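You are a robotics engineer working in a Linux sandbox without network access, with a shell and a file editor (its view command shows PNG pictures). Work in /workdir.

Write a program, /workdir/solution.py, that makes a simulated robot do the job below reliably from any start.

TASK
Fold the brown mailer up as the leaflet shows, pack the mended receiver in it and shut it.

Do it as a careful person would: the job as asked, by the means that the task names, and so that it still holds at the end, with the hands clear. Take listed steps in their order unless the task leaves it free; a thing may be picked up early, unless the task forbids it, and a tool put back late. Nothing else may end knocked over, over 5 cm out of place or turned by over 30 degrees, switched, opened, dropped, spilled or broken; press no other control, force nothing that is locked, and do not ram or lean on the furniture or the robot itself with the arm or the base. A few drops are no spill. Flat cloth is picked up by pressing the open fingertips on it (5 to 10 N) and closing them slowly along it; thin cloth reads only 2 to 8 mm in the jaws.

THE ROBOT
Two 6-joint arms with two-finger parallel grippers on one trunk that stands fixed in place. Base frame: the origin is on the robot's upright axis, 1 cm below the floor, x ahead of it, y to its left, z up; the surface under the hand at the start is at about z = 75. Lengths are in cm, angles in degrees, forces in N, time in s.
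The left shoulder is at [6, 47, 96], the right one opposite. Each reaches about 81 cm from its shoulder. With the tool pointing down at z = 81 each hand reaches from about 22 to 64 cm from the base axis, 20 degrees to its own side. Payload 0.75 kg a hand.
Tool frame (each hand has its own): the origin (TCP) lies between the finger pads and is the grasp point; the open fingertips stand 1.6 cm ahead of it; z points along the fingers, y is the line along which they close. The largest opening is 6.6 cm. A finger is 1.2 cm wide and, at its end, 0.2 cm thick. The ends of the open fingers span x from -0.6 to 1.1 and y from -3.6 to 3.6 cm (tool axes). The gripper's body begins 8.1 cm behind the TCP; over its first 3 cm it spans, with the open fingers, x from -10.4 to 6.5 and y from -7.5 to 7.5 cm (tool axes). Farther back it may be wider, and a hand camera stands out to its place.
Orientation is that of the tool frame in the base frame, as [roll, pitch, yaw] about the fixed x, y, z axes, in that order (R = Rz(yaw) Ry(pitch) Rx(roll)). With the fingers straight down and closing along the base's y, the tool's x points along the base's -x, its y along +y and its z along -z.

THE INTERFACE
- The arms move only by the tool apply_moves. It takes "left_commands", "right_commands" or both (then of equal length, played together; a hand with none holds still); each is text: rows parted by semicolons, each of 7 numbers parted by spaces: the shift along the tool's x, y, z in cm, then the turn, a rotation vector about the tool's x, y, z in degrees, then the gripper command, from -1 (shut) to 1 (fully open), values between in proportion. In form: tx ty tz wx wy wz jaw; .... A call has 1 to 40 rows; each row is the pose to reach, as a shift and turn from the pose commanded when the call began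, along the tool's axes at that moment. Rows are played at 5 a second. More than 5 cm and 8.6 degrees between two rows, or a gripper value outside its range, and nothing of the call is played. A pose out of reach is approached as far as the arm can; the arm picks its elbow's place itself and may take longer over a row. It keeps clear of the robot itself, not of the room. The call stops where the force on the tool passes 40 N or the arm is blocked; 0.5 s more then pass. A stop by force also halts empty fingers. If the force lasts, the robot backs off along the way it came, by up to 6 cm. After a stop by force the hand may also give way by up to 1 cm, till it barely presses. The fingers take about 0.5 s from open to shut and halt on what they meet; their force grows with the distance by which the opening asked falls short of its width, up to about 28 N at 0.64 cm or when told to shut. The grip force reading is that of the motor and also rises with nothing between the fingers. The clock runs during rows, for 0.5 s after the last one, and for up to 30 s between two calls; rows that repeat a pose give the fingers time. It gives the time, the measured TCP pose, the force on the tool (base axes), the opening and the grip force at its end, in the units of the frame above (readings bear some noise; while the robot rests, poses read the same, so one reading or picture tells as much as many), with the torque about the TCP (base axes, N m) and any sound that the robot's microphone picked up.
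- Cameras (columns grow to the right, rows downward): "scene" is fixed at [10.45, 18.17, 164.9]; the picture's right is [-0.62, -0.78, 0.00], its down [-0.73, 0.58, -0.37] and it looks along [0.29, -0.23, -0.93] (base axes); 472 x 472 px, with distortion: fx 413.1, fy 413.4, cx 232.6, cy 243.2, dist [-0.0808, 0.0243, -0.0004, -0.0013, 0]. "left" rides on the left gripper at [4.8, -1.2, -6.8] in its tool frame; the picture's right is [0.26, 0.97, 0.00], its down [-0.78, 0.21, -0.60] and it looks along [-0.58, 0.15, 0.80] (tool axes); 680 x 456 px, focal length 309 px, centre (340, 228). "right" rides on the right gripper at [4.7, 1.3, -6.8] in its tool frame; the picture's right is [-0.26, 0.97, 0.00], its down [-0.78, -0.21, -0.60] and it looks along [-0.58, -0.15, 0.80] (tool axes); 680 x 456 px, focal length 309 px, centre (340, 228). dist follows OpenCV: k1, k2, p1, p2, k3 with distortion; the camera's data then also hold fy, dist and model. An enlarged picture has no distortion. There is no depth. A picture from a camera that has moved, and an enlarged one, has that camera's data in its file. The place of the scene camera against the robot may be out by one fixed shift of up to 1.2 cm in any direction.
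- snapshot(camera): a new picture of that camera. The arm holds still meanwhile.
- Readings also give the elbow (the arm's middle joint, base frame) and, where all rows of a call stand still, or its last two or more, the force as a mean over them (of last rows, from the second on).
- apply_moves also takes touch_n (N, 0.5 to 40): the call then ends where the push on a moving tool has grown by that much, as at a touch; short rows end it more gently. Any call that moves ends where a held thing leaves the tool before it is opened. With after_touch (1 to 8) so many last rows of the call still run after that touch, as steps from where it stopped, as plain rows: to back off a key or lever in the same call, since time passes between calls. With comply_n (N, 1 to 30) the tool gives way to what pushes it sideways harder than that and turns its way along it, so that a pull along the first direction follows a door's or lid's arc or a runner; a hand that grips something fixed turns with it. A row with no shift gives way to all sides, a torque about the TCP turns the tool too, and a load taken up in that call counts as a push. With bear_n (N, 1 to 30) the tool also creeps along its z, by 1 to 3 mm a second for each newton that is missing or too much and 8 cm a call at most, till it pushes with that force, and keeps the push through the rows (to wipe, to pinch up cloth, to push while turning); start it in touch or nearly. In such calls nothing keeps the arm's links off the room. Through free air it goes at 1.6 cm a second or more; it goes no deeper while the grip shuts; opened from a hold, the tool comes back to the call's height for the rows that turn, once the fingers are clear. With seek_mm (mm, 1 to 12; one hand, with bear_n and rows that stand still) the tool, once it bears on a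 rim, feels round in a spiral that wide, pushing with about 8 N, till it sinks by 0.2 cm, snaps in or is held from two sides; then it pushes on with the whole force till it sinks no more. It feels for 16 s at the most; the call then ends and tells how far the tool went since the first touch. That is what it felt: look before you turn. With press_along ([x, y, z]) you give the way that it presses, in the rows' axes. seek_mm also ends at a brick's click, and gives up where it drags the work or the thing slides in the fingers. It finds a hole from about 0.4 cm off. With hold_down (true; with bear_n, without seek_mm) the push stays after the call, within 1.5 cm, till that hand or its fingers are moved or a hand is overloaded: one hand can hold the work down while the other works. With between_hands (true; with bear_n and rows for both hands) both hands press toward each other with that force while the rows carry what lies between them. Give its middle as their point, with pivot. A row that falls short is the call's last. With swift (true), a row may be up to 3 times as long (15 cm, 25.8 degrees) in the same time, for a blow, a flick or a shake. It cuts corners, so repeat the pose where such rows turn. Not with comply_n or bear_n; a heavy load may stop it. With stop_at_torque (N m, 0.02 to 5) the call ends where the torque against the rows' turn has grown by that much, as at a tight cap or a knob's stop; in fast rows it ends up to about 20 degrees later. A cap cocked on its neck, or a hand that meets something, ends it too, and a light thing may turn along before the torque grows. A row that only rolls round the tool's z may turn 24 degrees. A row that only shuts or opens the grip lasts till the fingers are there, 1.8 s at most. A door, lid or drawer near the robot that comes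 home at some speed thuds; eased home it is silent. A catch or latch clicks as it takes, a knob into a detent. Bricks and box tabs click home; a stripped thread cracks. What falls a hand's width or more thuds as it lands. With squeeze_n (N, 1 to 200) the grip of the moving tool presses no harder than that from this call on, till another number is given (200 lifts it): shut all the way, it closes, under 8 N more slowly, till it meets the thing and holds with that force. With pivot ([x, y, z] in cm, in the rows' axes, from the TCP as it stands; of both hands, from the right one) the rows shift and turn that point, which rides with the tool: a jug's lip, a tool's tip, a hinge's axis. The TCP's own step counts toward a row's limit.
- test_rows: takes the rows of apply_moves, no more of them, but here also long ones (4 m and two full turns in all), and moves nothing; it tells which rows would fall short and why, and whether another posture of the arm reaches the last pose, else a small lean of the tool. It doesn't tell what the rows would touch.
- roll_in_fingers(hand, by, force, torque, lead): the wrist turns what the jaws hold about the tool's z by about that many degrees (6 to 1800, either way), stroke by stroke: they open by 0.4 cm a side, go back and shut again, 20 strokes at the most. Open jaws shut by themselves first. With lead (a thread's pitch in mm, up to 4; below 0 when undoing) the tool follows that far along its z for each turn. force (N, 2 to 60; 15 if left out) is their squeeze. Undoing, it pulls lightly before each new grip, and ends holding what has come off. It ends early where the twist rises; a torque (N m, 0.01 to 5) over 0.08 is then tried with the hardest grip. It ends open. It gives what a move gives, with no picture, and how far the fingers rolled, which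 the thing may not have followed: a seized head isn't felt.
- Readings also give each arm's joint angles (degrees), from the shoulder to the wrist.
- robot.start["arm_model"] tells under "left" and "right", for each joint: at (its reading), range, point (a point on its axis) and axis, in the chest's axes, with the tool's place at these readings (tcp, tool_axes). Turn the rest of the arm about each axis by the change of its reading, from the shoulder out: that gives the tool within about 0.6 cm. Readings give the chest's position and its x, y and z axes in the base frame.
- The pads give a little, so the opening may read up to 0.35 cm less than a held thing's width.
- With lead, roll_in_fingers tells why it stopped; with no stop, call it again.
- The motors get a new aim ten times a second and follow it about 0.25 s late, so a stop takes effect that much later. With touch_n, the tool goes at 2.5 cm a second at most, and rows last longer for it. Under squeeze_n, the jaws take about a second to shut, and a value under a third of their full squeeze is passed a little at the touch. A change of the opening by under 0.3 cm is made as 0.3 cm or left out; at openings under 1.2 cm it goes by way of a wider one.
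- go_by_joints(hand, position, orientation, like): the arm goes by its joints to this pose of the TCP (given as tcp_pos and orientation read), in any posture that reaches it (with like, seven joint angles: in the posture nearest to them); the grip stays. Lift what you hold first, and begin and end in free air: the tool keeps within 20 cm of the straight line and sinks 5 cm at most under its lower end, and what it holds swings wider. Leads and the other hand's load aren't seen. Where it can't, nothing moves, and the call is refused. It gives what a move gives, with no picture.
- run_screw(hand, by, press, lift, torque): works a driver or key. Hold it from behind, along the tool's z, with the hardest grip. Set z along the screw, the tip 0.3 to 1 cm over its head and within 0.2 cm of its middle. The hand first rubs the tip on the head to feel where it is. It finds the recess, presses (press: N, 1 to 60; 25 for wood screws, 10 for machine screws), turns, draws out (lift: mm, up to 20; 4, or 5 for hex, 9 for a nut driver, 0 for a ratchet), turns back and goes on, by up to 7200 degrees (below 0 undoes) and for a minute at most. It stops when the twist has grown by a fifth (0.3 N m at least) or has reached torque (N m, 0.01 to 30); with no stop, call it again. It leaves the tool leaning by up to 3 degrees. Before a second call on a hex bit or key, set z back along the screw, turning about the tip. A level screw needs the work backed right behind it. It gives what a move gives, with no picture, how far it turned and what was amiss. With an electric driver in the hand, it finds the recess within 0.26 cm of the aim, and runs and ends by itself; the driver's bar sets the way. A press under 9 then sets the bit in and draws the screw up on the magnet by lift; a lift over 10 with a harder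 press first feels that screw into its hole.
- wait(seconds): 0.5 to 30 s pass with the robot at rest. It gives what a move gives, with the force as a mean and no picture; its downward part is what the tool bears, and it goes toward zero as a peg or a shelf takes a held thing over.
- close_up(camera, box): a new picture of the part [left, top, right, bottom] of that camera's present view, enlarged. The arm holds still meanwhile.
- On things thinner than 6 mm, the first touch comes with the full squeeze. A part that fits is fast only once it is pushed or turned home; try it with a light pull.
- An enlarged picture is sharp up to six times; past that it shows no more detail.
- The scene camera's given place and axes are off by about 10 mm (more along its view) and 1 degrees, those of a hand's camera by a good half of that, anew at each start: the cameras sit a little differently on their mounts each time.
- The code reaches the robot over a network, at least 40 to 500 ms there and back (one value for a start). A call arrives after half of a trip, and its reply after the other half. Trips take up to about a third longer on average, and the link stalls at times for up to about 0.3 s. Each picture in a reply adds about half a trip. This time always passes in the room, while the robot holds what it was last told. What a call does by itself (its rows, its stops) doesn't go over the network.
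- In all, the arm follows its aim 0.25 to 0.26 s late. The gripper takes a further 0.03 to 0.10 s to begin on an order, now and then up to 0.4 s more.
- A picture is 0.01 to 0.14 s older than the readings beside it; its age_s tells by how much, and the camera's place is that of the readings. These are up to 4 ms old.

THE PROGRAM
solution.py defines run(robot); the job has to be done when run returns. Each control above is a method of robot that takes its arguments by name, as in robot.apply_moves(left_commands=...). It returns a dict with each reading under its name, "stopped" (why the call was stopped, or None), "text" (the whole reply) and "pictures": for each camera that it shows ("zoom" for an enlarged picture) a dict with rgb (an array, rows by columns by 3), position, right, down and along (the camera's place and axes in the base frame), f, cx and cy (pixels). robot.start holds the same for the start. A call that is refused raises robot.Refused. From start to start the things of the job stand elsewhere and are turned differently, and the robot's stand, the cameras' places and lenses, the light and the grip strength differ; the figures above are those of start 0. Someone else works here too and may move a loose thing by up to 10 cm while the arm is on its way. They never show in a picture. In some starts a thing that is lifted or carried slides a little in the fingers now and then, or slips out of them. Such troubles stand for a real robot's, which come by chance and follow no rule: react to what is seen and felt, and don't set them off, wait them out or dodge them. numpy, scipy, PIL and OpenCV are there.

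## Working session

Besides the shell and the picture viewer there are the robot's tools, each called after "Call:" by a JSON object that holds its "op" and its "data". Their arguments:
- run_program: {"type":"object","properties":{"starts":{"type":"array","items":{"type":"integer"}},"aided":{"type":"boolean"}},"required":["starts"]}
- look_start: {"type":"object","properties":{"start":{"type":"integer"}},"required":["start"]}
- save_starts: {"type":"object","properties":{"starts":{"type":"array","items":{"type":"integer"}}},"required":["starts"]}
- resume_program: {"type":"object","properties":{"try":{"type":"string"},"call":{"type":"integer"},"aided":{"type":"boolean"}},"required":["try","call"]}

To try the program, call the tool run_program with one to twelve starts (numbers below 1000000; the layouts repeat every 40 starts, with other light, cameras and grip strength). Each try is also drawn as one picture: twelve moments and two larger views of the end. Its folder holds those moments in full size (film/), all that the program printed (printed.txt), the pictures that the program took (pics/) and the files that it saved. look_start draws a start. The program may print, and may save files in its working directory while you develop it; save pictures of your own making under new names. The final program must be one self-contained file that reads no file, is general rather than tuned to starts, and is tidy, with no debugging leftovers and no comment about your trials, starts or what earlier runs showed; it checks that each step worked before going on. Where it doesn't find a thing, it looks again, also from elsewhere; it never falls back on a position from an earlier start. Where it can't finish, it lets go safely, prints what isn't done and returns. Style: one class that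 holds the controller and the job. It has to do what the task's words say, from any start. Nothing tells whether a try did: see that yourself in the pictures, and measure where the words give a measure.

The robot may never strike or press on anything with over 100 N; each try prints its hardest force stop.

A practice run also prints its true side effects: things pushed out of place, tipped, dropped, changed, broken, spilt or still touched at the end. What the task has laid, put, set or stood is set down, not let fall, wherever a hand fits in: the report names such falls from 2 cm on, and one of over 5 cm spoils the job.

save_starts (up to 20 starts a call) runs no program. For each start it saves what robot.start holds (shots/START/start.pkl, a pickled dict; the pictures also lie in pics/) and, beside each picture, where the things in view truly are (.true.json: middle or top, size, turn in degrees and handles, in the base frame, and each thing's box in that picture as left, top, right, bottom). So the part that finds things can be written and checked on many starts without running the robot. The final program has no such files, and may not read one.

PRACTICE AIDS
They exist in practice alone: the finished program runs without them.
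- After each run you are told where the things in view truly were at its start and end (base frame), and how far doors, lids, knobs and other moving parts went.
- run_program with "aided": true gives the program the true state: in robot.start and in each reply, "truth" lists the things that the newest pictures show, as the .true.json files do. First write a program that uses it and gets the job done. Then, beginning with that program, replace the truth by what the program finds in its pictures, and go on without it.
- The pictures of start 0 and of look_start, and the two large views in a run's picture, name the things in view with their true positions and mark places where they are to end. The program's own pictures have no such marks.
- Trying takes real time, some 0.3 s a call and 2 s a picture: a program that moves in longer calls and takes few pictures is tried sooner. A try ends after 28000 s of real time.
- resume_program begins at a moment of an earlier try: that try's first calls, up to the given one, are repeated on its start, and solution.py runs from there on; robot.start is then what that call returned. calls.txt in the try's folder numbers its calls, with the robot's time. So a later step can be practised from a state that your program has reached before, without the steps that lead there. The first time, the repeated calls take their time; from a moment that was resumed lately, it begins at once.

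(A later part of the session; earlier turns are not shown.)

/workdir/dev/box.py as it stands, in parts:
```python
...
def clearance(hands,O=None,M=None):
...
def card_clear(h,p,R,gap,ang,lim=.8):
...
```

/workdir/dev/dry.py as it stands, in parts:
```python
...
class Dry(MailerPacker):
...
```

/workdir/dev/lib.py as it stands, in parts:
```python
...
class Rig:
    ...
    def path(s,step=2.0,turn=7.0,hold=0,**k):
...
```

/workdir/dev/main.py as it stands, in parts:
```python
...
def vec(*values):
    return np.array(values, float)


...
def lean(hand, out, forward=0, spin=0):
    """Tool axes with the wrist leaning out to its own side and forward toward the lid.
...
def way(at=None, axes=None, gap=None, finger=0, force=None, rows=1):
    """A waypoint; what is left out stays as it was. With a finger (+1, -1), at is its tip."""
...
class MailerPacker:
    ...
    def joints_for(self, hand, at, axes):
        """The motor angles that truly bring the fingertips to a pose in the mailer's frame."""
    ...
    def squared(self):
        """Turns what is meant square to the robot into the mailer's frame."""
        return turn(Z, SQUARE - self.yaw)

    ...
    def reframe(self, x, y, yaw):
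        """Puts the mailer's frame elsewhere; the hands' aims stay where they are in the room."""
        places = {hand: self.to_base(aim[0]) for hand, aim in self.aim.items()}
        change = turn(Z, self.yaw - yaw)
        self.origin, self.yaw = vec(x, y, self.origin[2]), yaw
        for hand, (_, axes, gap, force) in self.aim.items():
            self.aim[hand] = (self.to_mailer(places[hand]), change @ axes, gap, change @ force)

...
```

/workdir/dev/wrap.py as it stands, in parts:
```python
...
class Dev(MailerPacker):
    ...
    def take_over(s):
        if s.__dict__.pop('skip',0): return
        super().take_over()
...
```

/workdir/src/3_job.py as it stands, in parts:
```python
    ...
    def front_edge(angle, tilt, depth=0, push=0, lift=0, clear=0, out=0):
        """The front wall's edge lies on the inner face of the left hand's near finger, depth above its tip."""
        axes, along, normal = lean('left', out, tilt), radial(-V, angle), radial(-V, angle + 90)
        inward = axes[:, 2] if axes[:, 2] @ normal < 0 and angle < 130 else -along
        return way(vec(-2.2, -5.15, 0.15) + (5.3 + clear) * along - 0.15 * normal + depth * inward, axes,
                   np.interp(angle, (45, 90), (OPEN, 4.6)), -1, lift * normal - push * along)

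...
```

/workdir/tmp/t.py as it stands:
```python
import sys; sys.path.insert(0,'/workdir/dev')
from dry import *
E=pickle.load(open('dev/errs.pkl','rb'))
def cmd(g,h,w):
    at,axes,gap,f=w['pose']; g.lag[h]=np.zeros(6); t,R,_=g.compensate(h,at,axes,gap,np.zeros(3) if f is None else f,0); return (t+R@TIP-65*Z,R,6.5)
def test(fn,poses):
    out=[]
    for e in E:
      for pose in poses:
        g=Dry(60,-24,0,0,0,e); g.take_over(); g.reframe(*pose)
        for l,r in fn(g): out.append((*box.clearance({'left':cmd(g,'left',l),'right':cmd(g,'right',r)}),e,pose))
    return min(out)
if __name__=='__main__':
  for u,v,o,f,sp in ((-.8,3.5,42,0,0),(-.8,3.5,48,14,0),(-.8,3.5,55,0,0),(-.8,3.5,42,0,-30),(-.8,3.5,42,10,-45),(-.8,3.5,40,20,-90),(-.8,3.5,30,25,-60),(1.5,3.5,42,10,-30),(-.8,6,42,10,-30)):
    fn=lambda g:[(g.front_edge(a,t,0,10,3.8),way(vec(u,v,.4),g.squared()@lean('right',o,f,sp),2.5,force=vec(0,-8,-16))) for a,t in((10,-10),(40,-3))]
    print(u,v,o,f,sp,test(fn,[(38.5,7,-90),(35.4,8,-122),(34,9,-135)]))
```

```bash
cd /workdir && sed -n 420,670p src/3_job.py
```

```text
        def rising(angle, radius=None):
            return behind(0.15, angle, radius or np.interp(angle, (5, 30), (10.3, 8.7)), 53,
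                          np.interp(angle, (25, 75), (0, 4.6)), crease_moment(11.4, angle) / 9)

        self.move(hand, way(vec(20.5 * side, -2, 9), lean(hand, 53, 0, -90), 0), rising(4, 12.5), step=2)
        at, axes, _, force = self.aim[holder]
        tilt = turn(U, -13)
        self.move(holder, way(force=0), way(5.15 * V + tilt @ (at - 5.15 * V), tilt @ axes))
        self.move(hand, rising(4.5), rising(14), step=0.6)
        self.move(holder, way(at, axes), way(force=force))
        self.move(hand, *map(rising, (30, 45, 60, 75, 92)), step=0.8, dwell=0)
        self.move(hand, *(behind(5.5, a, 3.7, np.interp(a, (92, 165), (55, 38)), 5.6, 3) for a in (120, 145, 165)),
                  step=0.5, dwell=0)

    def roll_side_wall(self, hand, curl):
        """Stands the outer wall up with one finger and rolls the inner wall down with the other."""
        def rolling(angle):
            cosine, sine = np.cos(np.radians(angle)), np.sin(np.radians(angle))
            hinge = vec(7.64, np.interp(angle, (195, 240), (5.4, 5.6)))
            inner = hinge + 3.1 * vec(cosine, sine) + 0.15 * vec(sine, -cosine)
            return self.astride(hand, inner, (8.45, 2.3), np.interp(angle, (190, 240), (0, -20)), -3 * cosine ** 2 * Z)

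        if self.folds['back'] < 85 and self.folds[f'{OTHER[hand]} outer'] < 80:
            self.erect_back_wall(hand)
        if curl < 80:
            self.raise_side_wall(hand)
        else:
            self.move(hand, way(vec(18 * SIDE[hand], 0, 12)), self.astride(hand, (11.5, 10.5), (15.5, 5.7)),
                      self.astride(hand, (8.2, 7.3), (12.2, 2.5)), step=2)
            self.move(hand, self.astride(hand, (6, 7), (10, 2.4)), self.astride(hand, (4.5, 6), (8.45, 2.3)), step=0.6)
        self.move(hand, *map(rolling, range(180, 241, 15)), step=0.4, swing=4)

    def latch_side_wall(self, hand):
        """Pinches both walls together and presses the tab home."""
        side = SIDE[hand]

        def rocked(out):
            return turn(U, 20) @ lean(hand, out, 0, -90)

        def pinch(out, width, gap=0, height=2.3, force=2):
            return way(vec(side * (8.47 - width / 2), -2, height + width / 2 * np.sin(np.radians(out))),
                       rocked(out), gap, force=-force * Z)

        for _ in range(4):
            # Rocking outward lifts the inner finger, which helps the tab over the floor.
            self.move(hand, pinch(-5, 2.3, 2.3), swing=4)
            self.move(hand, pinch(-5, 1.9), way(rows=3), pinch(9, 1.3), swing=2, dwell=2, squeeze_n=12)
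            if self.gap(hand) < 1.3:
                break
        self.move(hand, pinch(-2, 1), pinch(-2, 1, 0, 1.7, 16), swing=2, dwell=2)
        self.move(hand, pinch(0, 1, 0, 2, 3), way(gap=2.3, force=0, rows=3),
                  way(vec(side * 7.9, -3, 7.2), rocked(8)), squeeze_n=200)
        self.move(hand, way(vec(side * 7.85, -1.5, 7.2), rocked(6)), way(gap=0.33, rows=3), step=2.5)
        self.move(hand, way(vec(side * 7.85, -1.5, 5.7)), way(force=-15 * Z), step=0.4, dwell=3)
        self.move(hand, way(force=0), way(vec(side * 9, -2, 9)), way(vec(side * 18, -2, 10)), step=2.5)

    def fold_side_walls(self, *hands):
        """A wall counts as latched when it looks it and has clicked, or has been pressed home thrice."""
        names = {hand: [f'{hand} {name}' for name in ('outer', 'top', 'inner')] for hand in hands}
        self.look('back', 'lid', guesses=[[dict(zip(names[hand], shape)) for shape in SIDE_WALL_SHAPES] for hand in hands])
        for hand in hands:
            outer, top, inner = (self.folds[name] for name in names[hand])
            upright = outer > 72 and top + inner > 150
            if upright and self.latch_proofs[hand] >= 3:
                self.folds.update(zip(names[hand], SIDE_WALL_SHAPES[-1]))
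                self.folds.update({f'{hand} front ear': 90, f'{hand} back ear': 90})
                continue
            self.hold_front(OTHER[hand])
            self.carry(*(35.7, self.working_y()) if hand == 'right' else (38, self.working_y(26)))
            self.look()
            if upright:
                self.move(hand, way(vec(18 * SIDE[hand], -2, 11)), self.astride(hand, (6, 8), (9.5, 8), -20), step=2.5)
            else:
                self.latch_proofs[hand] = 0
                self.roll_side_wall(hand, top + inner)
            self.clicked = False
            self.latch_side_wall(hand)
            self.latch_proofs[hand] += 3 if self.clicked else 1
            self.stand_by(hand)
            self.release()
            return False
        return True

    # ---------------------------------------------------------------- the lid

    @staticmethod
    def on_tuck(lid, tuck, distance, clear=0):
        """A point over the tuck flap's outer face, that far from its crease."""
        return (LID_HINGE + LID_LENGTH * radial(V, 90 + lid) + distance * radial(V, 90 + lid + tuck)
                + clear * radial(V, lid + tuck))

    def hold_box(self, hand):
        """Holds the walled box clear of the wings' sweep, where the other hand can work on the lid."""
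        self.hold_front(hand, u=3.7, height=3.4, out=35)
        self.carry(38, self.working_y(26))

    def crease_tuck(self):
        hand = 'left'
        self.look('lid', 'tuck')
        lid, start = self.folds['lid'], self.folds['tuck']
        if start > 35:
            return True
        self.hold_box(OTHER[hand])

        def grip(angle, gap, back=0):
            return way(self.on_tuck(lid, angle, 2.7) - (4.2 + back) * U, turn(U, lid + angle) @ tool_axes(U, -V), gap)

        self.move(hand, way(vec(-20, 0, 17), lean(hand, 60, 0, -90)), grip(start, 3.3, 9), grip(start, 3.3), step=2)
        self.move(hand, way(gap=0), dwell=3)
        self.move(hand, *(grip(a, 0) for a in np.linspace(start, 110, 7)), dwell=10)
        self.move(hand, *(grip(a, 0) for a in (90, 70, 55)), way(gap=2, rows=3), grip(55, 2, 14))
        self.stand_by(hand)
        self.release()
        return False

    def fold_wing(self, hand):
        """The fingers' side bears low on the wing's edge, so that its crease yields before the lid's."""
        side = SIDE[hand]

        def behind(a, effort=0, back=0):
            along, normal = (turn(Z, -side * b) @ (side * U) for b in (a, a + 90))
            axes = self.squared() @ turn(Z, -side * np.interp(a, (0, 120), (20, 26))) @ lean(hand, 72, 0, -90)
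            hinge = vec(side * 7.21, np.interp(a, (0, 40, 100, 150), (4.6, 4.3, 4.6, 4.9)),
                        np.interp(a, (40, 90), (9.6, 10.4)))
            clear = np.interp(a, (0, 50, 90, 160), (1.1, 0.45, 0.3, 0.6))
            return way(hinge + 3.5 * along - clear * normal + back * vec(side, 0, 0.3), axes, 0,
                       force=effort * crease_moment(9.2, a) / np.interp(a, (30, 60), (4.3, 3.5)) * normal)

        self.look('lid', f'{hand} wing')
        if self.folds[f'{hand} wing'] > 76:
            return True
        self.hold_box(OTHER[hand])
        self.move(hand, behind(-25, back=9), behind(-25), step=2)
        self.move(hand, *(behind(a, 1) for a in range(0, 151, 15)), step=0.5)
        self.call('wait', seconds=5)
        self.move(hand, *map(behind, (135, 110, 85, 65)), behind(65, back=10), step=1)
        self.stand_by(hand)
        self.release()
        return False

    def lower_lid(self):
        """Brings the lid down by its ridge, with the tuck flap pinched in behind the front wall."""
        hand = 'left'

        def ridge(lid, tuck, forward, force, gap=None):
            """The near fingertip lies on the tuck flap; with no gap given, the far one on the lid."""
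            near, across = self.on_tuck(lid, tuck, 3.6 if 50 < tuck < 100 else 3.3, 0.15), radial(V, -forward)
            gap = gap or ((LID_HINGE - near) @ radial(V, lid) + 0.15) / (across @ radial(V, lid))
            return way(near + gap / 2 * across - 0.5 * U, turn(U, -forward) @ lean(hand, 10), gap, force=-force * Z)

        def press(lid, forward, force, gap):
            far = LID_HINGE + (LID_LENGTH - 3.3) * radial(V, 90 + lid) + 0.15 * radial(V, lid)
            return way(far - gap / 2 * radial(V, -forward) - 0.5 * U, turn(U, -forward) @ lean(hand, 10), gap,
                       force=-force * Z)

        ready = ridge(5, 42, 5, 0, 6)
        at, axes, gap, _ = ready['pose']
        self.move('right', way(vec(25, -1, 18)))
        self.move(hand, way(vec(-18, 0, 21)), way(at + 2.5 * Z, axes, gap), ready, step=2.5)
        self.move(hand, ridge(6, 65, 7, 4, 5.6), ridge(8, 95, 10, 4, 5), ridge(16, 118, 12, 4, 4.6),
                  ridge(20, 120, 12, 1), ridge(32, 120, 0, 1.5), ridge(45, 120, -12, 2), ridge(58, 120, -24, 2),
                  ridge(68, 120, -33, 2), step=0.5, swing=4)
        self.move(hand, press(72, -28, 3, 4.2), press(80, -20, 4, 5.6), press(90, -10, 8, 5.6), step=0.4, dwell=3)
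        self.move(hand, way(force=0), way(vec(-3, -2, 14)))

    def press_lid(self):
        hand, axes = 'left', lean('left', 0, 0, -90)
        self.travel({hand: way(vec(0, -3.9, 11), axes, OPEN)})
        self.move(hand, way(vec(0, -3.9, 5.6)), way(force=-14 * Z), step=0.6, dwell=3)
        self.move(hand, way(force=0), self.backed_off(hand, 7))

    def shut_lid(self):
        def lid_angle():
            self.stand_by(*HANDS)
            self.look('lid', 'tuck', guesses=[[{'lid': 88, 'tuck': 92}]])
            return self.folds['lid']

        self.release()
        if lid_angle() < 70:
            self.lower_lid()
            return False
        self.press_lid()
        return lid_angle() > 87.5 and self.folds['tuck'] > 75

    # ---------------------------------------------------------------- the job

    def let_go(self):
        """Frees both hands, whatever they were doing, and takes them clear of the mailer."""
        hands = sorted(HANDS, key=lambda hand: hand == self.holder)
        self.holder = None
        with contextlib.suppress(*self.troubles):
            self.move_both({hand: [way(force=0)] for hand in hands})
        self.take_over()
        if self.carrying:
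            with contextlib.suppress(*self.troubles):
                self.put_receiver_back()
        self.carrying = False
        for hand in hands:
            with contextlib.suppress(*self.troubles):
                gap = min(self.gap(hand) + 2, OPEN) if self.gap(hand) > CARD / 3 else 0
                self.move(hand, way(gap=gap, force=0, rows=3), self.backed_off(hand, 6), squeeze_n=200)
            with contextlib.suppress(*self.troubles):
                self.withdraw(hand)

    def achieve(self, name, step, *arguments):
        """A step looks first and tells whether it is done; if it is not, it acts and is asked again."""
        for _ in range(ATTEMPTS):
            try:
                if step(*arguments):
                    return True
            except self.troubles as trouble:
                print(f'{name}: {trouble}')
                self.let_go()
        return False

    def steps(self):
        return [('finding the mailer', self.survey),
                ('putting the receiver aside', self.park_receiver),
                ('laying the mailer out', self.lay_out_blank),
                ('folding the front wall', self.fold_front_wall),
                ('folding the back wall', self.fold_back_wall),
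                ('folding the left back ear', self.fold_ear, 'left', 'back'),
                ('folding the left front ear', self.fold_ear, 'left', 'front'),
                ('folding the right front ear', self.fold_ear, 'right', 'front'),
                ('folding the right back ear', self.fold_ear, 'right', 'back'),
                ('folding the right side wall', self.fold_side_walls, 'right'),
                ('folding the left side wall', self.fold_side_walls, 'right', 'left'),
                ('packing the receiver', self.pack_receiver),
                ('creasing the tuck flap', self.crease_tuck),
                ('folding the left wing', self.fold_wing, 'left'),
                ('folding the right wing', self.fold_wing, 'right'),
                ('shutting the lid', self.shut_lid)]

    def work(self):
        remaining = self.steps()
        try:
            self.take_over()
            while remaining and self.achieve(*remaining[0]):
                remaining.pop(0)
            self.release()
        except self.troubles as trouble:
            print(f'The hands could not be taken clear: {trouble}')
        if remaining:
            print('Not done: ' + ', '.join(name for name, *_ in remaining))
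        else:
            print('The receiver is packed and the mailer is shut.')


def run(robot):
    MailerPacker(robot).work()
```

```bash
cd /workdir && cat src/2_vision.py
```

```text
    # ---------------------------------------------------------------- cameras

    @staticmethod
    def nominal_mount(hand):
        """A hand camera in tool axes; a camera's axes are its right, down and along."""
        side = SIDE[hand]
        along, right = unit([-0.5764, -0.153 * side, 0.8027]), vec(-0.256 * side, 0.9667, 0)
        return {'position': vec(4.77, 1.28 * side, -6.78), 'axes': tool_axes(along, np.cross(along, right))}

    @staticmethod
    def project(view, points):
        x, y, depth = ((points - view['position']) @ view['axes']).T
        depth = np.maximum(depth, 0.5)
        x, y = x / depth, y / depth
        if 'dist' in view:
            k1, k2, p1, p2, k3 = view['dist']
            r2 = np.minimum(x * x + y * y, 1.5)
            scale = 1 + k1 * r2 + k2 * r2 ** 2 + k3 * r2 ** 3
            x, y = (x * scale + 2 * p1 * x * y + p2 * (r2 + 2 * x * x),
                    y * scale + 2 * p2 * x * y + p1 * (r2 + 2 * y * y))
        return np.array([view['f'] * x + view['cx'] - 0.5,
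                         view.get('fy', view['f']) * y + view['cy'] - 0.5]).T

    @staticmethod
    def nudged(view, change):
        """The view with its camera shifted and turned by six numbers."""
        return {**view, 'position': view['position'] + change[:3],
                'axes': view['axes'] @ cv2.Rodrigues(np.radians(change[3:]))[0]}

    @staticmethod
    def sample(image, pixels, outside=0.0):
        return map_coordinates(image, [pixels[..., 1], pixels[..., 0]], order=1, cval=outside)

    def on_level(self, view, pixels, height):
        """Where the rays through the pixels meet a level that high over the table."""
        rays = np.stack([(pixels[..., 0] + 0.5 - view['cx']) / view['f'],
                         (pixels[..., 1] + 0.5 - view['cy']) / view['f'],
                         np.ones(pixels.shape[:-1])], -1) @ view['axes'].T
        drop = view['position'][2] - self.origin[2] - height
        return view['position'] + rays * drop / np.maximum(-rays[..., 2:], 1e-3)

    def place_camera(self, view):
        hand = view['camera']
        tcp, axes = self.true_pose(hand, *view['read pose'])
        view.update(position=tcp + axes @ self.mounts[hand]['position'], axes=axes @ self.mounts[hand]['axes'])

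    def snapshot(self, camera):
        """A picture with its camera's place and its maps of brightness and of warmth of colour."""
        if camera not in self.fresh_views:
            view = dict(self.call('snapshot', camera=camera)['pictures'][camera], camera=camera)
            view['axes'] = np.column_stack([view['right'], view['down'], view['along']])
            if camera in HANDS:
                view['read pose'] = self.read_pose(camera)
                self.place_camera(view)
            self.fresh_views[camera] = self.with_colours(view)
        return self.fresh_views[camera]

    @staticmethod
    def with_colours(view):
        red, green, blue = cv2.split(cv2.GaussianBlur(view['rgb'].astype(np.float32), (0, 0), 0.7))
        unclipped = np.where(red > 248, np.maximum(red, 0.95 * green * green / (blue + 1)), red)
        view['bright'] = (red + green + blue) / 3
        view['warm'] = (unclipped - blue) / (unclipped + blue + 12)
        return view

    def classes(self, view):
        """Soft masks of what looks like card, and of what is lit and looks unlike it."""
        warm, bright = self.table_colour.get(view['camera'], (-0.04, np.percentile(view['bright'], 65)))
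        card = np.clip((view['warm'] - warm - 0.12) / 0.08, 0, 1)
        light = view['bright'] / bright
        return card * np.clip((light - 0.2) / 0.1, 0, 1), (1 - card) * np.clip((light - 0.3) / 0.25, 0, 1)

    def table_grid(self, spacing):
        """Points on the table: rows run along x, columns along y."""
        x, y = np.meshgrid(np.arange(-10, 85, spacing), np.arange(-55, 60, spacing), indexing='ij')
        return np.stack([x, y, np.full(x.shape, self.origin[2])], -1)

    # ---------------------------------------------------------------- the flat blank as a gauge

    def sample_blank(self):
        """Draws a map of the blank's panels and spreads points along their edges."""
        self.panel_map = np.full((1200, 1200), -1, np.int32)
        points, tangents, owners = [], [], []
        for index, (_, _, _, outline) in enumerate(PANELS.values()):
            cv2.fillPoly(self.panel_map, [np.int32(np.round(20 * outline[:, 1::-1] + 600))], index)
            for start, end in zip(outline, np.roll(outline, -1, 0)):
                count = int(np.linalg.norm(end - start) / 0.6)
                points += [start + (end - start) * (i + 0.5) / count for i in range(count)]
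                tangents += [unit(end - start)] * count
                owners += [index] * count
        self.edges = np.array(points), np.array(tangents), np.array(owners)
        free = self.panel_at(self.edges[0] + 0.6 * np.cross(tangents, Z)) < 0
        self.rim = self.edges[0][free] + CARD * Z, self.edges[1][free]

    def panel_at(self, points):
        cells = np.clip(20 * points[..., :2] + 600.5, 0, 1199).astype(int)
        return self.panel_map[cells[..., 0], cells[..., 1]]

    def find_blank(self, views):
        """Matches the blank's shape to the table as seen from above; tells how well it fits."""
        grid, evidence = self.table_grid(0.5), 0
        for view in views:
            card, other = self.classes(view)
            trust = 1 if view['camera'] == 'scene' else 0.4
            evidence = evidence + trust * self.sample(card - other, self.project(view, grid))
        span = np.arange(-30, 30.1, 0.5)
        patch = np.stack(np.meshgrid(span, span, [0.0], indexing='ij'), -1)[:, :, 0]
        matches = []
        for yaw in range(SQUARE - 180, SQUARE + 180, 3):
            shape = np.float32(self.panel_at(patch @ turn(Z, yaw)) >= 0)
            around = cv2.dilate(shape, cv2.getStructuringElement(cv2.MORPH_ELLIPSE, (15, 15))) - shape
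            scores = cv2.matchTemplate(np.float32(np.clip(evidence, -1, 1)),
                                       shape / shape.sum() - around / around.sum(), cv2.TM_CCORR)
            row, column = np.unravel_index(scores.argmax(), scores.shape)
            matches.append((scores.max() / 2, *grid[row + 60, column + 60, :2], yaw))
        score, x, y, yaw = max(matches)
        if score > 0.35:
            self.reframe(x, y, yaw)
        return score > 0.35

    def outline_in(self, view, points, tangents):
        """An outline's pixels, and the direction to its left in the picture."""
        pixels = self.project(view, points)
        along = self.project(view, points + 0.02 * tangents) - pixels
        return pixels, along[:, ::-1] * (-1, 1) / (np.linalg.norm(along, axis=1)[:, None] + 1e-9)

    def best_shift(self, image, pixels, normals, reach, width):
        """The shift in the picture at which the image rises most across the outline."""
        span = np.arange(-reach, reach + 1, 2)
        shifts = np.stack(np.meshgrid(span, span), -1).reshape(-1, 1, 2)
        rise = (self.sample(image, pixels + shifts + width * normals, np.nan)
                - self.sample(image, pixels + shifts - width * normals, np.nan))
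        return shifts[np.nansum(np.clip(rise, -0.6, 0.6), 1).argmax(), 0]

    @staticmethod
    def peaks(strength, preference, offsets):
        """Each row's preferred peak, to a fraction of a pixel, and its preference."""
        rows, best = np.arange(len(strength)), preference.argmax(1)
        inner = np.clip(best, 1, len(offsets) - 2)
        before, at, after = (strength[rows, inner + i] for i in (-1, 0, 1))
        fraction = np.clip(0.25 * (before - after) / np.minimum(before - 2 * at + after, -1e-3), -0.5, 0.5)
        return offsets[inner] + fraction, preference[rows, best] * (best == inner)

    def fit_camera(self, view, points, found, normals, start, stiffness, tolerance):
        def misfit(change):
            across = ((self.project(self.nudged(view, change), points) - found) * normals).sum(1)
            return np.r_[across, change * stiffness]
        return least_squares(misfit, start, loss='cauchy', f_scale=tolerance, max_nfev=15)

    def fit_mount(self, hand, views):
        """Finds how a hand camera sits from the outline of its own open fingers."""
        bright = np.max([view['bright'] for view in views], 0)
        camera = {**views[0], **self.nominal_mount(hand)}
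        points, tangents = [], []
        for finger in (1, -1):
            corners = FINGER_OUTLINE * vec(1, finger, 1)
            for start, end in zip(corners[[0, 2, 3]], corners[[1, 3, 4]]):
                points += [start + (end - start) * share for share in np.linspace(0.1, 0.9, 13)]
                tangents += [unit(end - start) * finger] * 13
        points, tangents, change = np.array(points), np.array(tangents), np.zeros(6)
        for search, reach in ((70, 6), (10, 5), (0, 4), (0, 3)):
            pixels, normals = self.outline_in(self.nudged(camera, change), points, tangents)
            for finger in np.split(np.arange(len(points)), 2):
                pixels[finger] += self.best_shift(np.log(bright + 8), pixels[finger], normals[finger], search, 3)
            offsets = np.arange(-reach, reach + 0.1, 0.5)
            across = self.sample(bright, pixels[:, None] + offsets[:, None] * normals[:, None], np.nan)
            rise = np.nan_to_num(across[:, 3:] - across[:, :-3])
            offset, strength = self.peaks(rise, rise, offsets[:-3] + 0.75)
            good = strength > 10
            found = pixels + offset[:, None] * normals
            change = self.fit_camera(camera, points[good], found[good], normals[good], change, 1, 1 + search).x
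        fitted = self.nudged(camera, change)
        self.mounts[hand] = {'position': fitted['position'], 'axes': fitted['axes']}

    def gauge_camera(self, view):
        """A camera's pose in the mailer's frame, from the flat blank's rim, with its weights."""
        points, tangents = self.to_base(self.rim[0]), self.rim[1] @ self.rotation().T
        card, other = self.classes(view)
        shift = self.best_shift(np.where(card + other > 0.5, other - card, np.nan),
                                *self.outline_in(view, points[::2], tangents[::2]), 60, 7)
        change = np.r_[0, 0, 0, np.degrees(vec(shift[1], -shift[0], 0) / view['f']) * 0.85]
        tint = view['warm'] * view['bright']
        for reach in (30, 20, 12, 8, 5, 3, 3):
            pixels, normals = self.outline_in(self.nudged(view, change), points, tangents)
            offsets = np.arange(-reach - 3, reach + 3.1, 0.5)
            across = pixels[:, None] + offsets[:, None] * normals[:, None]
            tints = self.sample(tint, across)
            fall = tints[:, 4:-8] - tints[:, 8:-4]
            is_rim = (self.sample(card, across[:, :-12]) > 0.5) & (self.sample(other, across[:, 12:]) > 0.3)
            offset, strength = self.peaks(fall, fall * is_rim / (1 + (offsets[6:-6] / reach) ** 2), offsets[6:-6])
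            good = strength > 3
            if good.sum() < 50:
                return None
            found = pixels + offset[:, None] * normals
            fit = self.fit_camera(view, points[good], found[good], normals[good], change,
                                  np.repeat([0.08, 0.016], 3) * reach, reach / 5)
            change = fit.x
        if np.median(abs(fit.fun)) > 0.45:
            return None
        spread = 2 * np.linalg.pinv(fit.jac.T @ fit.jac) + np.diag(np.repeat([0.04, 0.1], 3) ** 2)
        fitted = self.nudged(view, change)
        return (self.to_mailer(fitted['position']), self.rotation().T @ fitted['axes'],
                np.linalg.inv(np.linalg.cholesky(spread)))

    def fit_arms(self, views):
        """Solves for both arms' errors and the blank's pose; tells whether the views agree."""
        gauged = []
        for view in views:
            self.place_camera(view)
            hand, measured = view['camera'], self.gauge_camera(view)
            if measured:
                statics = self.statics(hand, self.inverse(hand, *view['read pose']))
                gauged.append((hand, (*view['read pose'], *statics), *measured))
        usual = np.tile(np.repeat([1.5, 0.15, 0.5, 0.3], [6, 3, 3, 6]), 2)

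        def misfit(values):
            errors, rotation = dict(zip(HANDS, np.split(values[4:], 2))), turn(Z, values[3])
            misfits = []
            for hand, arm, position, axes, weights in gauged:
                tcp, tool = self.with_errors(errors[hand], *arm)
                shift = tcp + tool @ self.mounts[hand]['position'] - values[:3] - rotation @ position
                twist = Rotation.from_matrix((rotation @ axes).T @ tool @ self.mounts[hand]['axes'])
                misfits += list(weights @ np.r_[shift, twist.as_rotvec(degrees=True)])
            return np.r_[misfits, values[4:] / usual]

        start = np.concatenate([self.origin, [self.yaw], *self.arm_errors.values()])
        fit = least_squares(misfit, start, loss='soft_l1', f_scale=2, max_nfev=25)
        self.arm_errors = dict(zip(HANDS, np.split(fit.x[4:], 2)))
        self.origin, self.yaw = fit.x[:3], fit.x[3]
        self.aim = {hand: (*self.fingertips(hand), OPEN, np.zeros(3)) for hand in HANDS}
        agreeing = [hand for (hand, *_), rest in zip(gauged, fit.fun[:-36].reshape(-1, 6))
                    if np.linalg.norm(rest) < 8]
        return min(map(agreeing.count, HANDS)) >= len(views) / 3

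    def note_table_colour(self, views):
        around = self.to_base(self.rim[0] + 4 * np.cross(self.rim[1], Z))
        for camera in {view['camera'] for view in views}:
            colours = []
            for view in (view for view in views if view['camera'] == camera):
                pixels = self.project(view, around)
                pixels = pixels[self.sample(self.classes(view)[1], pixels) > 0.6]
                colours += zip(self.sample(view['warm'], pixels), self.sample(view['bright'], pixels))
            if len(colours) > 20:
                self.table_colour[camera] = np.median(colours, 0)

    def survey_table(self, views):
        """Finds the foot of the leaflet behind and the seam to the wooden table on the right."""
        grid, layers = self.table_grid(0.25), []
        for view in views:
            self.place_camera(view)
            warm, bright = self.table_colour[view['camera']]
            unlike = np.maximum((view['warm'] - warm) / 0.09, np.log((view['bright'] + 1) / bright) / 0.4)
            unlike = np.where(view['bright'] > 0.55 * bright, np.clip(unlike, 0, 1), np.nan)
            layers.append(self.sample(unlike, self.project(view, grid), np.nan))
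        seen = np.isfinite(layers).sum(0)
        unlike = np.where(seen > 0, np.nansum(layers, 0) / np.maximum(seen, 1), np.nan)
        unlike[cv2.dilate(np.uint8(self.panel_at(self.to_mailer(grid)) >= 0), np.ones((5, 5))) > 0] = np.nan

        def border(outward, sideways, distances, span):
            best = (0, 0, 0)
            for slope in np.tan(np.radians(np.arange(-12, 12.1, 1))):
                points = (np.add.outer(distances, slope * (span - span.mean()))[..., None] * outward
                          + span[:, None] * sideways)
                strips = self.sample(unlike, 4 * (points - grid[0, 0])[..., 1::-1], np.nan)
                rise = sum(np.nansum(strips[4 + i:len(strips) - 4 + i] - strips[4 - i:-4 - i], 1) for i in (1, 2, 4))
                rise = (rise / 3 - 0.5 * np.nansum(strips[:-8], 1)) / len(span)
                best = max(best, (rise.max(), distances[4 + rise.argmax()] - slope * span.mean(), slope))
            if best[0] < 0.12:
                raise RuntimeError('the free part of the table could not be made out')
            return outward.sum() * vec(*best[1:])

        self.table_side = border(-V, U, np.arange(5, 54, 0.25), np.arange(26, 58, 0.5))
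        self.leaflet = border(U, V, np.arange(48, 80, 0.25), self.side_y(60) + np.arange(21, 55, 0.5))

    # ---------------------------------------------------------------- following the folds

    def weigh(self, view, thing, other):
        """Adds to a view what a shape gains by covering a pixel, and its edges at two scales."""
        unsure = cv2.morphologyEx(np.uint8(view['bright'] < 0.2 * self.table_colour[view['camera']][1]),
                                  cv2.MORPH_OPEN, np.ones((7, 7)))
        for hand in HANDS:
            at, axes = self.fingertips(hand)
            parts = self.hand_parts(hand, self.gap(hand))
            for part in parts[:2] if hand == view['camera'] else parts:
                corners = self.project(view, self.to_base(part @ axes.T + at))
                cv2.fillConvexPoly(unsure, cv2.convexHull(np.int32(corners)), 1)
        view['clear'] = np.float32(1 - cv2.dilate(unsure, np.ones((9, 9))))
        view['gain'] = np.float32((thing - other) * view['clear'])
        view['slopes'] = {}
        for blur in (1, 3):
            layers = cv2.GaussianBlur(cv2.merge([np.log(view['bright'] + 10), 2 * view['warm']]), (0, 0), blur)
            across, down = (cv2.Sobel(layers, -1, *order) * blur / 8 for order in ((1, 0), (0, 1)))
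            view['slopes'][blur] = cv2.merge([(across * across).sum(2), (across * down).sum(2),
                                              (down * down).sum(2), view['clear']])
        return view

    def mailer_view(self, view):
        card, other = self.classes(view)
        height, width = card.shape
        x, y, _ = self.on_level(view, np.stack(np.meshgrid(range(width), range(height)), -1), 0).transpose(2, 0, 1)
        on_table = (x < self.leaflet_x(y) - 0.5) & (y > self.side_y(x) + 0.5) & (y < self.side_y(x) + 75)
        self.weigh(view, card * np.where(on_table, 1, 0.3), other)
        view['card spots'] = np.nonzero((card * view['clear'])[::3, ::3] > 0.5)
        view['shades'] = np.log(view['bright'][::3, ::3][view['card spots']] + 10)
        return view

    @staticmethod
    def unevenness(view, polygons):
        """How many card pixels differ in shade from the rest of their panel; later panels lie on top."""
        panels = np.zeros(view['gain'][::3, ::3].shape, np.uint8)
        for number, polygon in enumerate(polygons, 1):
            cv2.fillPoly(panels, [np.int32(16 / 3 * polygon)], number, shift=4)
        owners = panels[view['card spots']]
        means = np.bincount(owners, view['shades']) / np.maximum(np.bincount(owners), 1)
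        return 5 * np.minimum(((view['shades'] - means[owners]) / 0.5) ** 2, 1)[owners > 0].sum()

    @staticmethod
    def panel_frames(folds):
        """Each panel's rotation and shift from the flat blank."""
        frames = {None: (np.eye(3), np.zeros(3))}
        for name, (parent, hinge, axis, _) in PANELS.items():
            rotation, shift = frames[parent]
            fold = turn(axis, folds[name])
            frames[name] = (rotation @ fold, shift + rotation @ (hinge - fold @ hinge))
        return tuple(np.array(part) for part in zip(*(frames[name] for name in PANELS)))

    def shape_score(self, view, polygons, points, tangents, blur):
        """How well a shape covers the right pixels and lays its edges on the picture's edges."""
        mask = np.zeros(view['gain'].shape, np.uint8)
        for polygon in polygons:
            cv2.fillPoly(mask, [np.int32(16 * polygon)], 1, shift=4)
        cover = cv2.mean(view['gain'], mask)[0] * cv2.countNonZero(mask)
        pixels = self.project(view, points)
        dx, dy = (self.project(view, points + 0.6 * tangents) - pixels).T
        xx, xy, yy, clear = cv2.remap(view['slopes'][blur], np.float32(pixels[None]), None, cv2.INTER_LINEAR)[0].T
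        length = np.hypot(dx, dy) + 1e-6
        slope = np.sqrt(np.maximum(xx * dy * dy - 2 * xy * dx * dy + yy * dx * dx, 0)) / length
        return cover + 4 * (clear * length * (slope / (slope + 0.05) - 0.3)).sum()

    def mailer_score(self, views, state, blur):
        rotations, shifts = self.panel_frames(state)
        placed = turn(Z, state['yaw'])
        rotations, shifts = placed @ rotations, shifts @ placed.T + vec(state['x'], state['y'], self.origin[2])
        flat, tangents, owners = (np.concatenate([part, part]) for part in self.edges)
        flat[len(flat) // 2:, 2] = CARD
        points = np.einsum('nij,nj->ni', rotations[owners], flat) + shifts[owners]
        tangents = np.einsum('nij,nj->ni', rotations[owners], tangents)
        faces = [(panel[3] + height * Z) @ rotation.T + shift
                 for panel, rotation, shift in zip(PANELS.values(), rotations, shifts) for height in (0.04, 0.26)]
        cuts = np.cumsum([len(face) for face in faces])[:-1]
        centres = np.array([face.mean(0) for face in faces[::2]])
        local = (points - shifts[:, None]) @ rotations
        score = 0
        for view in views:
            eye = (view['position'] - shifts[:, None]) @ rotations
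            share = (CARD / 2 - eye[..., 2]) / (local[..., 2] - eye[..., 2] + 1e-9)
            crossed = self.panel_at(eye + share[..., None] * (local - eye)) == np.arange(len(PANELS))[:, None]
            shown = ~(crossed & (share > 0) & (share < 1)).any(0)
            polygons = np.split(self.project(view, np.vstack(faces)), cuts)
            nearness = 100 * (centres[:, 2] > 1) - np.linalg.norm(centres - view['position'], axis=1)
            score += (self.shape_score(view, polygons, points[shown], tangents[shown], blur)
                      - self.unevenness(view, [polygons[2 * i] for i in nearness.argsort()]))
        return score

    @staticmethod
    def climb(score, state, steps, scales):
        """Betters the state by one kind of step at a time, ever finer."""
        for scale in scales:
            blur = 3 if scale > 1 else 1
            best = score(state, blur)
            for step in steps:
                for direction in (scale, -scale):
                    for stride in range(8):
                        trial = {**state, **{name: state[name] + direction * by for name, by in step.items()}}
                        value = score(trial, blur)
                        if value < best + 0.5:
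                            break
                        state, best = trial, value
                    if stride:
                        break
        return state

    def fit_mailer(self, views, guesses):
        """The mailer's pose and folds; guesses holds lists of other folds that are worth a try."""
        def score(state, blur):
            return self.mailer_score(views, state, blur)

        state = {**self.folds, 'x': self.origin[0], 'y': self.origin[1], 'yaw': self.yaw}
        steps = [{'x': 0.15}, {'y': 0.15}, {'yaw': 0.8}]
        for blur, scales in ((3, (4, 2, 1)), (1, ())):
            for options in guesses:
                state = max([state] + [{**state, **option} for option in options], key=lambda s: score(s, blur))
            state = self.climb(score, state, steps, scales)
        names = [name for name in PANELS if any(name in options[0] for options in guesses)]
        steps += [{name: 2} for name in names]
        steps += [{PANELS[name][0]: 2, name: -2.8} for name in names if PANELS[name][0] in names]
        return self.climb(score, state, steps, (2, 1, 0.5, 0.25))

    def look(self, *hinges, guesses=(), cameras=HANDS):
        """Measures where the mailer is, and how far the named hinges are folded."""
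        views = [self.mailer_view(self.snapshot(camera)) for camera in cameras if camera != self.holder]
        guesses = [[{name: angle} for angle in range(-40, 101, 5)] for name in hinges] + list(guesses)
        if not self.holder:
            shifts = itertools.product(np.arange(-10, 11, 2.5), repeat=2)
            guesses.insert(0, [{'x': self.origin[0] + dx, 'y': self.origin[1] + dy} for dx, dy in shifts])
        state = self.fit_mailer(views, guesses)
        self.reframe(state['x'], state['y'], state['yaw'])
        self.folds = {name: state[name] for name in PANELS}

    # ---------------------------------------------------------------- finding the receiver

    def receiver_score(self, view, state, blur):
        rotation = turn(Z, state['yaw'])
        centre = vec(state['x'], state['y'], self.origin[2] + RECEIVER[2] / 2)
        signs = np.array([(x, y, z) for z in (1, -1) for x, y in ((1, 1), (-1, 1), (-1, -1), (1, -1))])
        corners = signs * RECEIVER / 2 @ rotation.T + centre
        sides = np.roll(corners[:4], -1, 0) - corners[:4]
        points = np.vstack([corners[:4] + share * sides for share in np.linspace(0.1, 0.9, 9)])
        tangents = np.tile([unit(side) for side in sides], (9, 1))
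        outline = cv2.convexHull(np.float32(self.project(view, corners)))
        return self.shape_score(view, [outline], points, tangents, blur), cv2.contourArea(outline)

    def spot_receiver(self, view):
        """The place and yaw of the blue thing of the receiver's size on this table, or None."""
        warm, bright = self.table_colour[view['camera']]
        blue = np.clip((warm - view['warm'] - 0.1) / 0.1, 0, 1)
        light = view['bright'] / bright
        count, blobs = cv2.connectedComponents(cv2.dilate(np.uint8(blue > 0.9), np.ones((5, 5))))
        found = []
        for label in range(1, count):
            pixels = np.argwhere((blobs == label) & (blue > 0.5))[:, ::-1]
            x, y, _ = self.on_level(view, (pixels.min(0) + pixels.max(0)) / 2, RECEIVER[2] / 2)
            if len(pixels) < 40 or not (10 < x < self.leaflet_x(y) + 12 and -6 < y - self.side_y(x) < 75):
                continue
            thing = cv2.fillConvexPoly(np.zeros_like(blue), cv2.convexHull(np.int32(pixels)), 1)
            self.weigh(view, thing, (1 - thing) * np.clip((light - 0.3) / 0.4, 0, 1))

            def score(state, blur):
                return self.receiver_score(view, state, blur)[0]

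            state = {'x': x, 'y': y}
            for scales in ((4, 2), (4, 2, 1, 0.5)):
                state = max(({**state, 'yaw': yaw} for yaw in range(0, 180, 10)), key=lambda s: score(s, 3))
                state = self.climb(score, state, [{'x': 0.15}, {'y': 0.15}, {'yaw': 2}], scales)
            value, area = self.receiver_score(view, state, 1)
            found.append((value / max(area, thing.sum()), state['x'], state['y'], state['yaw']))
        return max(found)[1:] if found and max(found)[0] > 0.45 else None
```

```bash
cd /workdir && cat build lg dryall; cat tmp/t2.py; ls dev; cat dev/ed.py
```

```text
#!/bin/bash
# build            : final solution.py
# build dev 'ARGS' : logging wrapper, ARGS are keyword arguments of devrun
cd /workdir; (cat src/1_head.py; echo; cat src/2_vision.py; echo; cat src/3_job.py) > dev/main.py
if [ "$1" = dev ]; then (cat dev/main.py; echo; sed '/^from main import/d' dev/wrap.py $3; echo "def run(robot): devrun(robot,$2)") > solution.py; else cp dev/main.py solution.py; fi
python3 -c "import ast;ast.parse(open('/workdir/solution.py').read())"
#!/bin/bash
# lg RUNNO [from] [to] : log without moves; V=1 with moves
R=$(ls -d runs/${1/\//_start}  2>/dev/null || ls -d runs/$1_* | tail -1); echo "#### $R"
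awk -v a=${2:-0} -v b=${3:-99} '/^==/{k=$2} k>=a&&k<=b' $R/log.txt | if [ -z "$V" ]; then grep -v '^    \.'; elif [ "$V" = 2 ]; then cat; else grep -v '^    \..*g[0-9.]*$'; fi | sed "s/  */ /g; s/\[ /[/g; s/ \]/]/g; s/\. / /g; s/\.\]/]/g; s/\b0\././g;s/-0 /0 /g" | cut -c1-200
#!/bin/bash
cd /workdir; ./build dev ""
cat > tmp/dryrun.py <<'F'
import sys; sys.path.insert(0,'/workdir/dev')
import os; os.environ['OMP_NUM_THREADS']=os.environ['OPENBLAS_NUM_THREADS']='1'
from dry import *
import multiprocessing,io,contextlib
P=(32,10,-80)
CASES=[(59.7,-20.8,P,(47,-15,30),.06,3),(61.3,-22,P,(38,-10,130),0,1),(67,-21,P,(49,-2,60),0,8),(59.4,-20.7,P,(49,-4,10),0,12),(63,-38,P,(36,-33,60),-.03,16),(63,-33,P,(48,-16,80),0,2),(58.6,-19.8,P,(29,-19,60),0,5),(66.5,-25,P,(57,-18,30),-.09,20),(67.8,-29.5,P,(52,-8,30),.11,33),(59,-19.8,P,(45,-10,130),.08,33),(59,-19.8,P,(32,-17,100),-.05,20)]
CASES=[(*c,(-3.5,3.5)[i%2]) for i,c in enumerate(CASES)]
def one(c):
    g=Dry(*c); b=io.StringIO()
    with contextlib.redirect_stdout(b): g.work()
    return g.out,g.near_parked(),b.getvalue()
if __name__=='__main__':
    out={}
    for c,(o,n,t) in zip(CASES,multiprocessing.Pool(2).map(one,CASES)):
        if n or 'is shut' not in t: print(c,n,t[:60].strip())
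        for k,v in o.items(): out.setdefault(k,[]).append(v)
    by={}
    for (a,b,c),v in out.items():
        if '/' in c: c='/'.join(sorted(c.split()[1].split('/')))
        d=by.setdefault((a.split(' ',2)[-1],b if len(sys.argv)>1 else b.split(':')[0]),{}); d[c]=min(d.get(c,99),min(v))
    for (a,b),v in sorted(by.items()):
        if len(sys.argv)==1 or sys.argv[1] in a+b: print(a,b,'; '.join(f'{k} {x}' for k,x in v.items()))
F
python3 tmp/dryrun.py "$@"
import sys; sys.path.insert(0,'/workdir/tmp')
from t import *
def test3(fn,poses):
    out=[[],[],[]]
    for e in E:
      for pose in poses:
        g=Dry(60,-24,0,0,0,e); g.take_over(); g.reframe(*pose)
        for l,r in fn(g):
            c=lambda h,w,f:(*cmd(g,h,{'pose':(*w['pose'][:3],w['pose'][3]*f)})[:2],w['pose'][2])
            for o,(a,b) in zip(out,((1,1),(1,0),(0,1))): o.append(box.clearance({'left':c('left',l,a),'right':c('right',r,b)}))
    return [f"{min(o)[0]:.1f}/{np.median([x[0] for x in o]):.1f} {min(o)[1]}" for o in out]
for u,v,o,f,sp,lo,br in ((-.8,3.5,42,0,0,0,8),(0,3.5,44,0,-90,0,8),(0,3.5,42,0,-135,0,8),(0,3.5,44,0,-160,0,8),(0,3.5,44,0,-180,0,8),(.7,3.5,44,0,-170,3,8)):
    fn=lambda g:[(g.front_edge(a,t,0,10,l,0,lo),way(vec(u,v,.4),g.squared()@lean('right',o,f,sp),0,force=vec(0,-br,-16))) for a,t,l in((0,-10,-2),(10,-10,3.8),(40,-3,3.8))]
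    print(u,v,o,f,sp,lo,br,test3(fn,[(38.5,7,-90),(36.5,7,-115)]),[w for w in box.card_clear('right',vec(u,v,.4),lean('right',o,f,sp),0,{},1.6).split() if '/f' not in w][:2])
__pycache__
ana.py
box.py
cal21.pkl
draw.py
dry.py
ed.py
errs.pkl
evallook.py
exp_close.py
fixed.pkl
job.py
kin.py
layouts.pkl
lib.py
main.py
prim.py
replay.py
search.py
vis.py
world.py
wrap.py
x_fw.py
x_probe.py
x_wing.py
import glob
def rep(a,b,n=1):
    hits=[f for f in glob.glob('/workdir/src/*.py') if a in open(f).read()]
    assert len(hits)==1,(len(hits),a[:70]); s=open(hits[0]).read(); assert n==0 or s.count(a)==n,(s.count(a),a[:70]); open(hits[0],'w').write(s.replace(a,b))
def method(name,text):
    """replace a whole method (decorator line kept)"""
    import re
    for f in glob.glob('/workdir/src/*.py'):
        s=open(f).read(); k=f'\n    def {name}('
        if k in s:
            a=s.index(k)+1; m=re.search(r'\n\n(    (def |@|# -)|\ndef )',s[a:]); b=a+m.start()+1 if m else len(s)
            open(f,'w').write(s[:a]+text.strip('\n')+'\n'+s[b:] if text else s[:a]+s[b+1:]); return
    assert 0,name
```

```bash
cd /workdir && cat > tmp/t3.py <<'F'
import sys; sys.path.insert(0,'/workdir/tmp')
from t import *
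def test3(fn,poses):
    out=[[],[],[]]
    for e in E:
      for pose in poses:
        g=Dry(60,-24,0,0,0,e); g.take_over(); g.reframe(*pose)
        for l,r in fn(g):
            c=lambda h,w,f:(*cmd(g,h,{'pose':(*w['pose'][:3],w['pose'][3]*f)})[:2],w['pose'][2])
            for o,(a,b) in zip(out,((1,1),)): o.append(box.clearance({'left':c('left',l,a),'right':c('right',r,b)}))
    return [f"{min(o)[0]:.1f}/{np.median([x[0] for x in o]):.1f} {min(o)[1]}" for o in out if o]
for u,v,o,f,sp,gp in ((-.8,3.5,42,0,0,2.5),(0,3.5,42,0,-135,0),(0,3.5,42,0,-135,2),(0,3.5,43,0,-160,0),(0,3.5,43,0,-180,2.5),(-.8,3.5,42,0,-180,2.5),(0,3.5,42,0,-180,2.5),(0,3.5,40,0,-180,2.5),(0.7,3.5,43,0,0,2.5),(1.5,3.5,43,0,0,2.5)):
    fn=lambda g:[(g.front_edge(a,t,0.1,10,l,0,0),way(vec(u,v,.4),g.squared()@lean('right',o,f,sp),gp,force=vec(0,-8,-16))) for a,t,l in((0,-10,-2),(10,-10,3.8),(40,-3,3.8))]
    g=Dry(60,-24,0,0,0,E[0]); g.take_over(); g.reframe(38.5,7,-90)
    print(u,v,o,f,sp,gp,test3(fn,[(38.5,7,-90),(36.5,7,-115)]),[w for w in box.card_clear('right',vec(u,v,.4),lean('right',o,f,sp),gp,{},1.6).split() if '/f' not in w][:2], g.joints_for('right',vec(u,v,.4),lean('right',o,f,sp)).round())
F
./build dev ""; python3 tmp/t3.py; V=1 ./lg 106/33 3 3 | head -60
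```

```text
#### runs/106_start33
== 3 folding the front wall n91 clock163 real120
 look 91 at[38.5 7.1 73.7 -89.2] err[.7 -.2 -.1 -.2] FW=-2/0 1s
 look 94 at[38.5 7.1 73.7 -89.2] err[.7 -.2 -.1 -.2] 0s
  97 crack_front_wall l[.2 -.5 -.4]g6.6 FW=34
  98 crack_front_wall l[0 0 .1]g6.6 FW=13
 look 105 at[38.4 7.2 73.7 -89] err[.7 -.1 -.1 -0] FW=14/13 1s
 look 108 at[38.5 7.2 73.7 -88.6] err[.8 -.1 -.1 .4] 0s
  110 bend_front_wall l[.1 0 .1]g6.6 FW=46
  111 bend_front_wall l[.1 -.8 .1]g4.7 FW=144 lfe=-19 rfe=-19
  113 bend_front_wall l[0 0 .2]g5.6 FW=87 lfe=-13 rfe=-13
 look 121 at[38.5 7.2 73.7 -89.4] err[.8 -.2 -.1 -.4] FW=86/87 1sTraceback (most recent call last):
  File "/workdir/tmp/t3.py", line 14, in <module>
    g=Dry(60,-24,0,0,0,E[0]); g.take_over(); g.reframe(38.5,7,-90)
                       ~^^^
KeyError: 0
```

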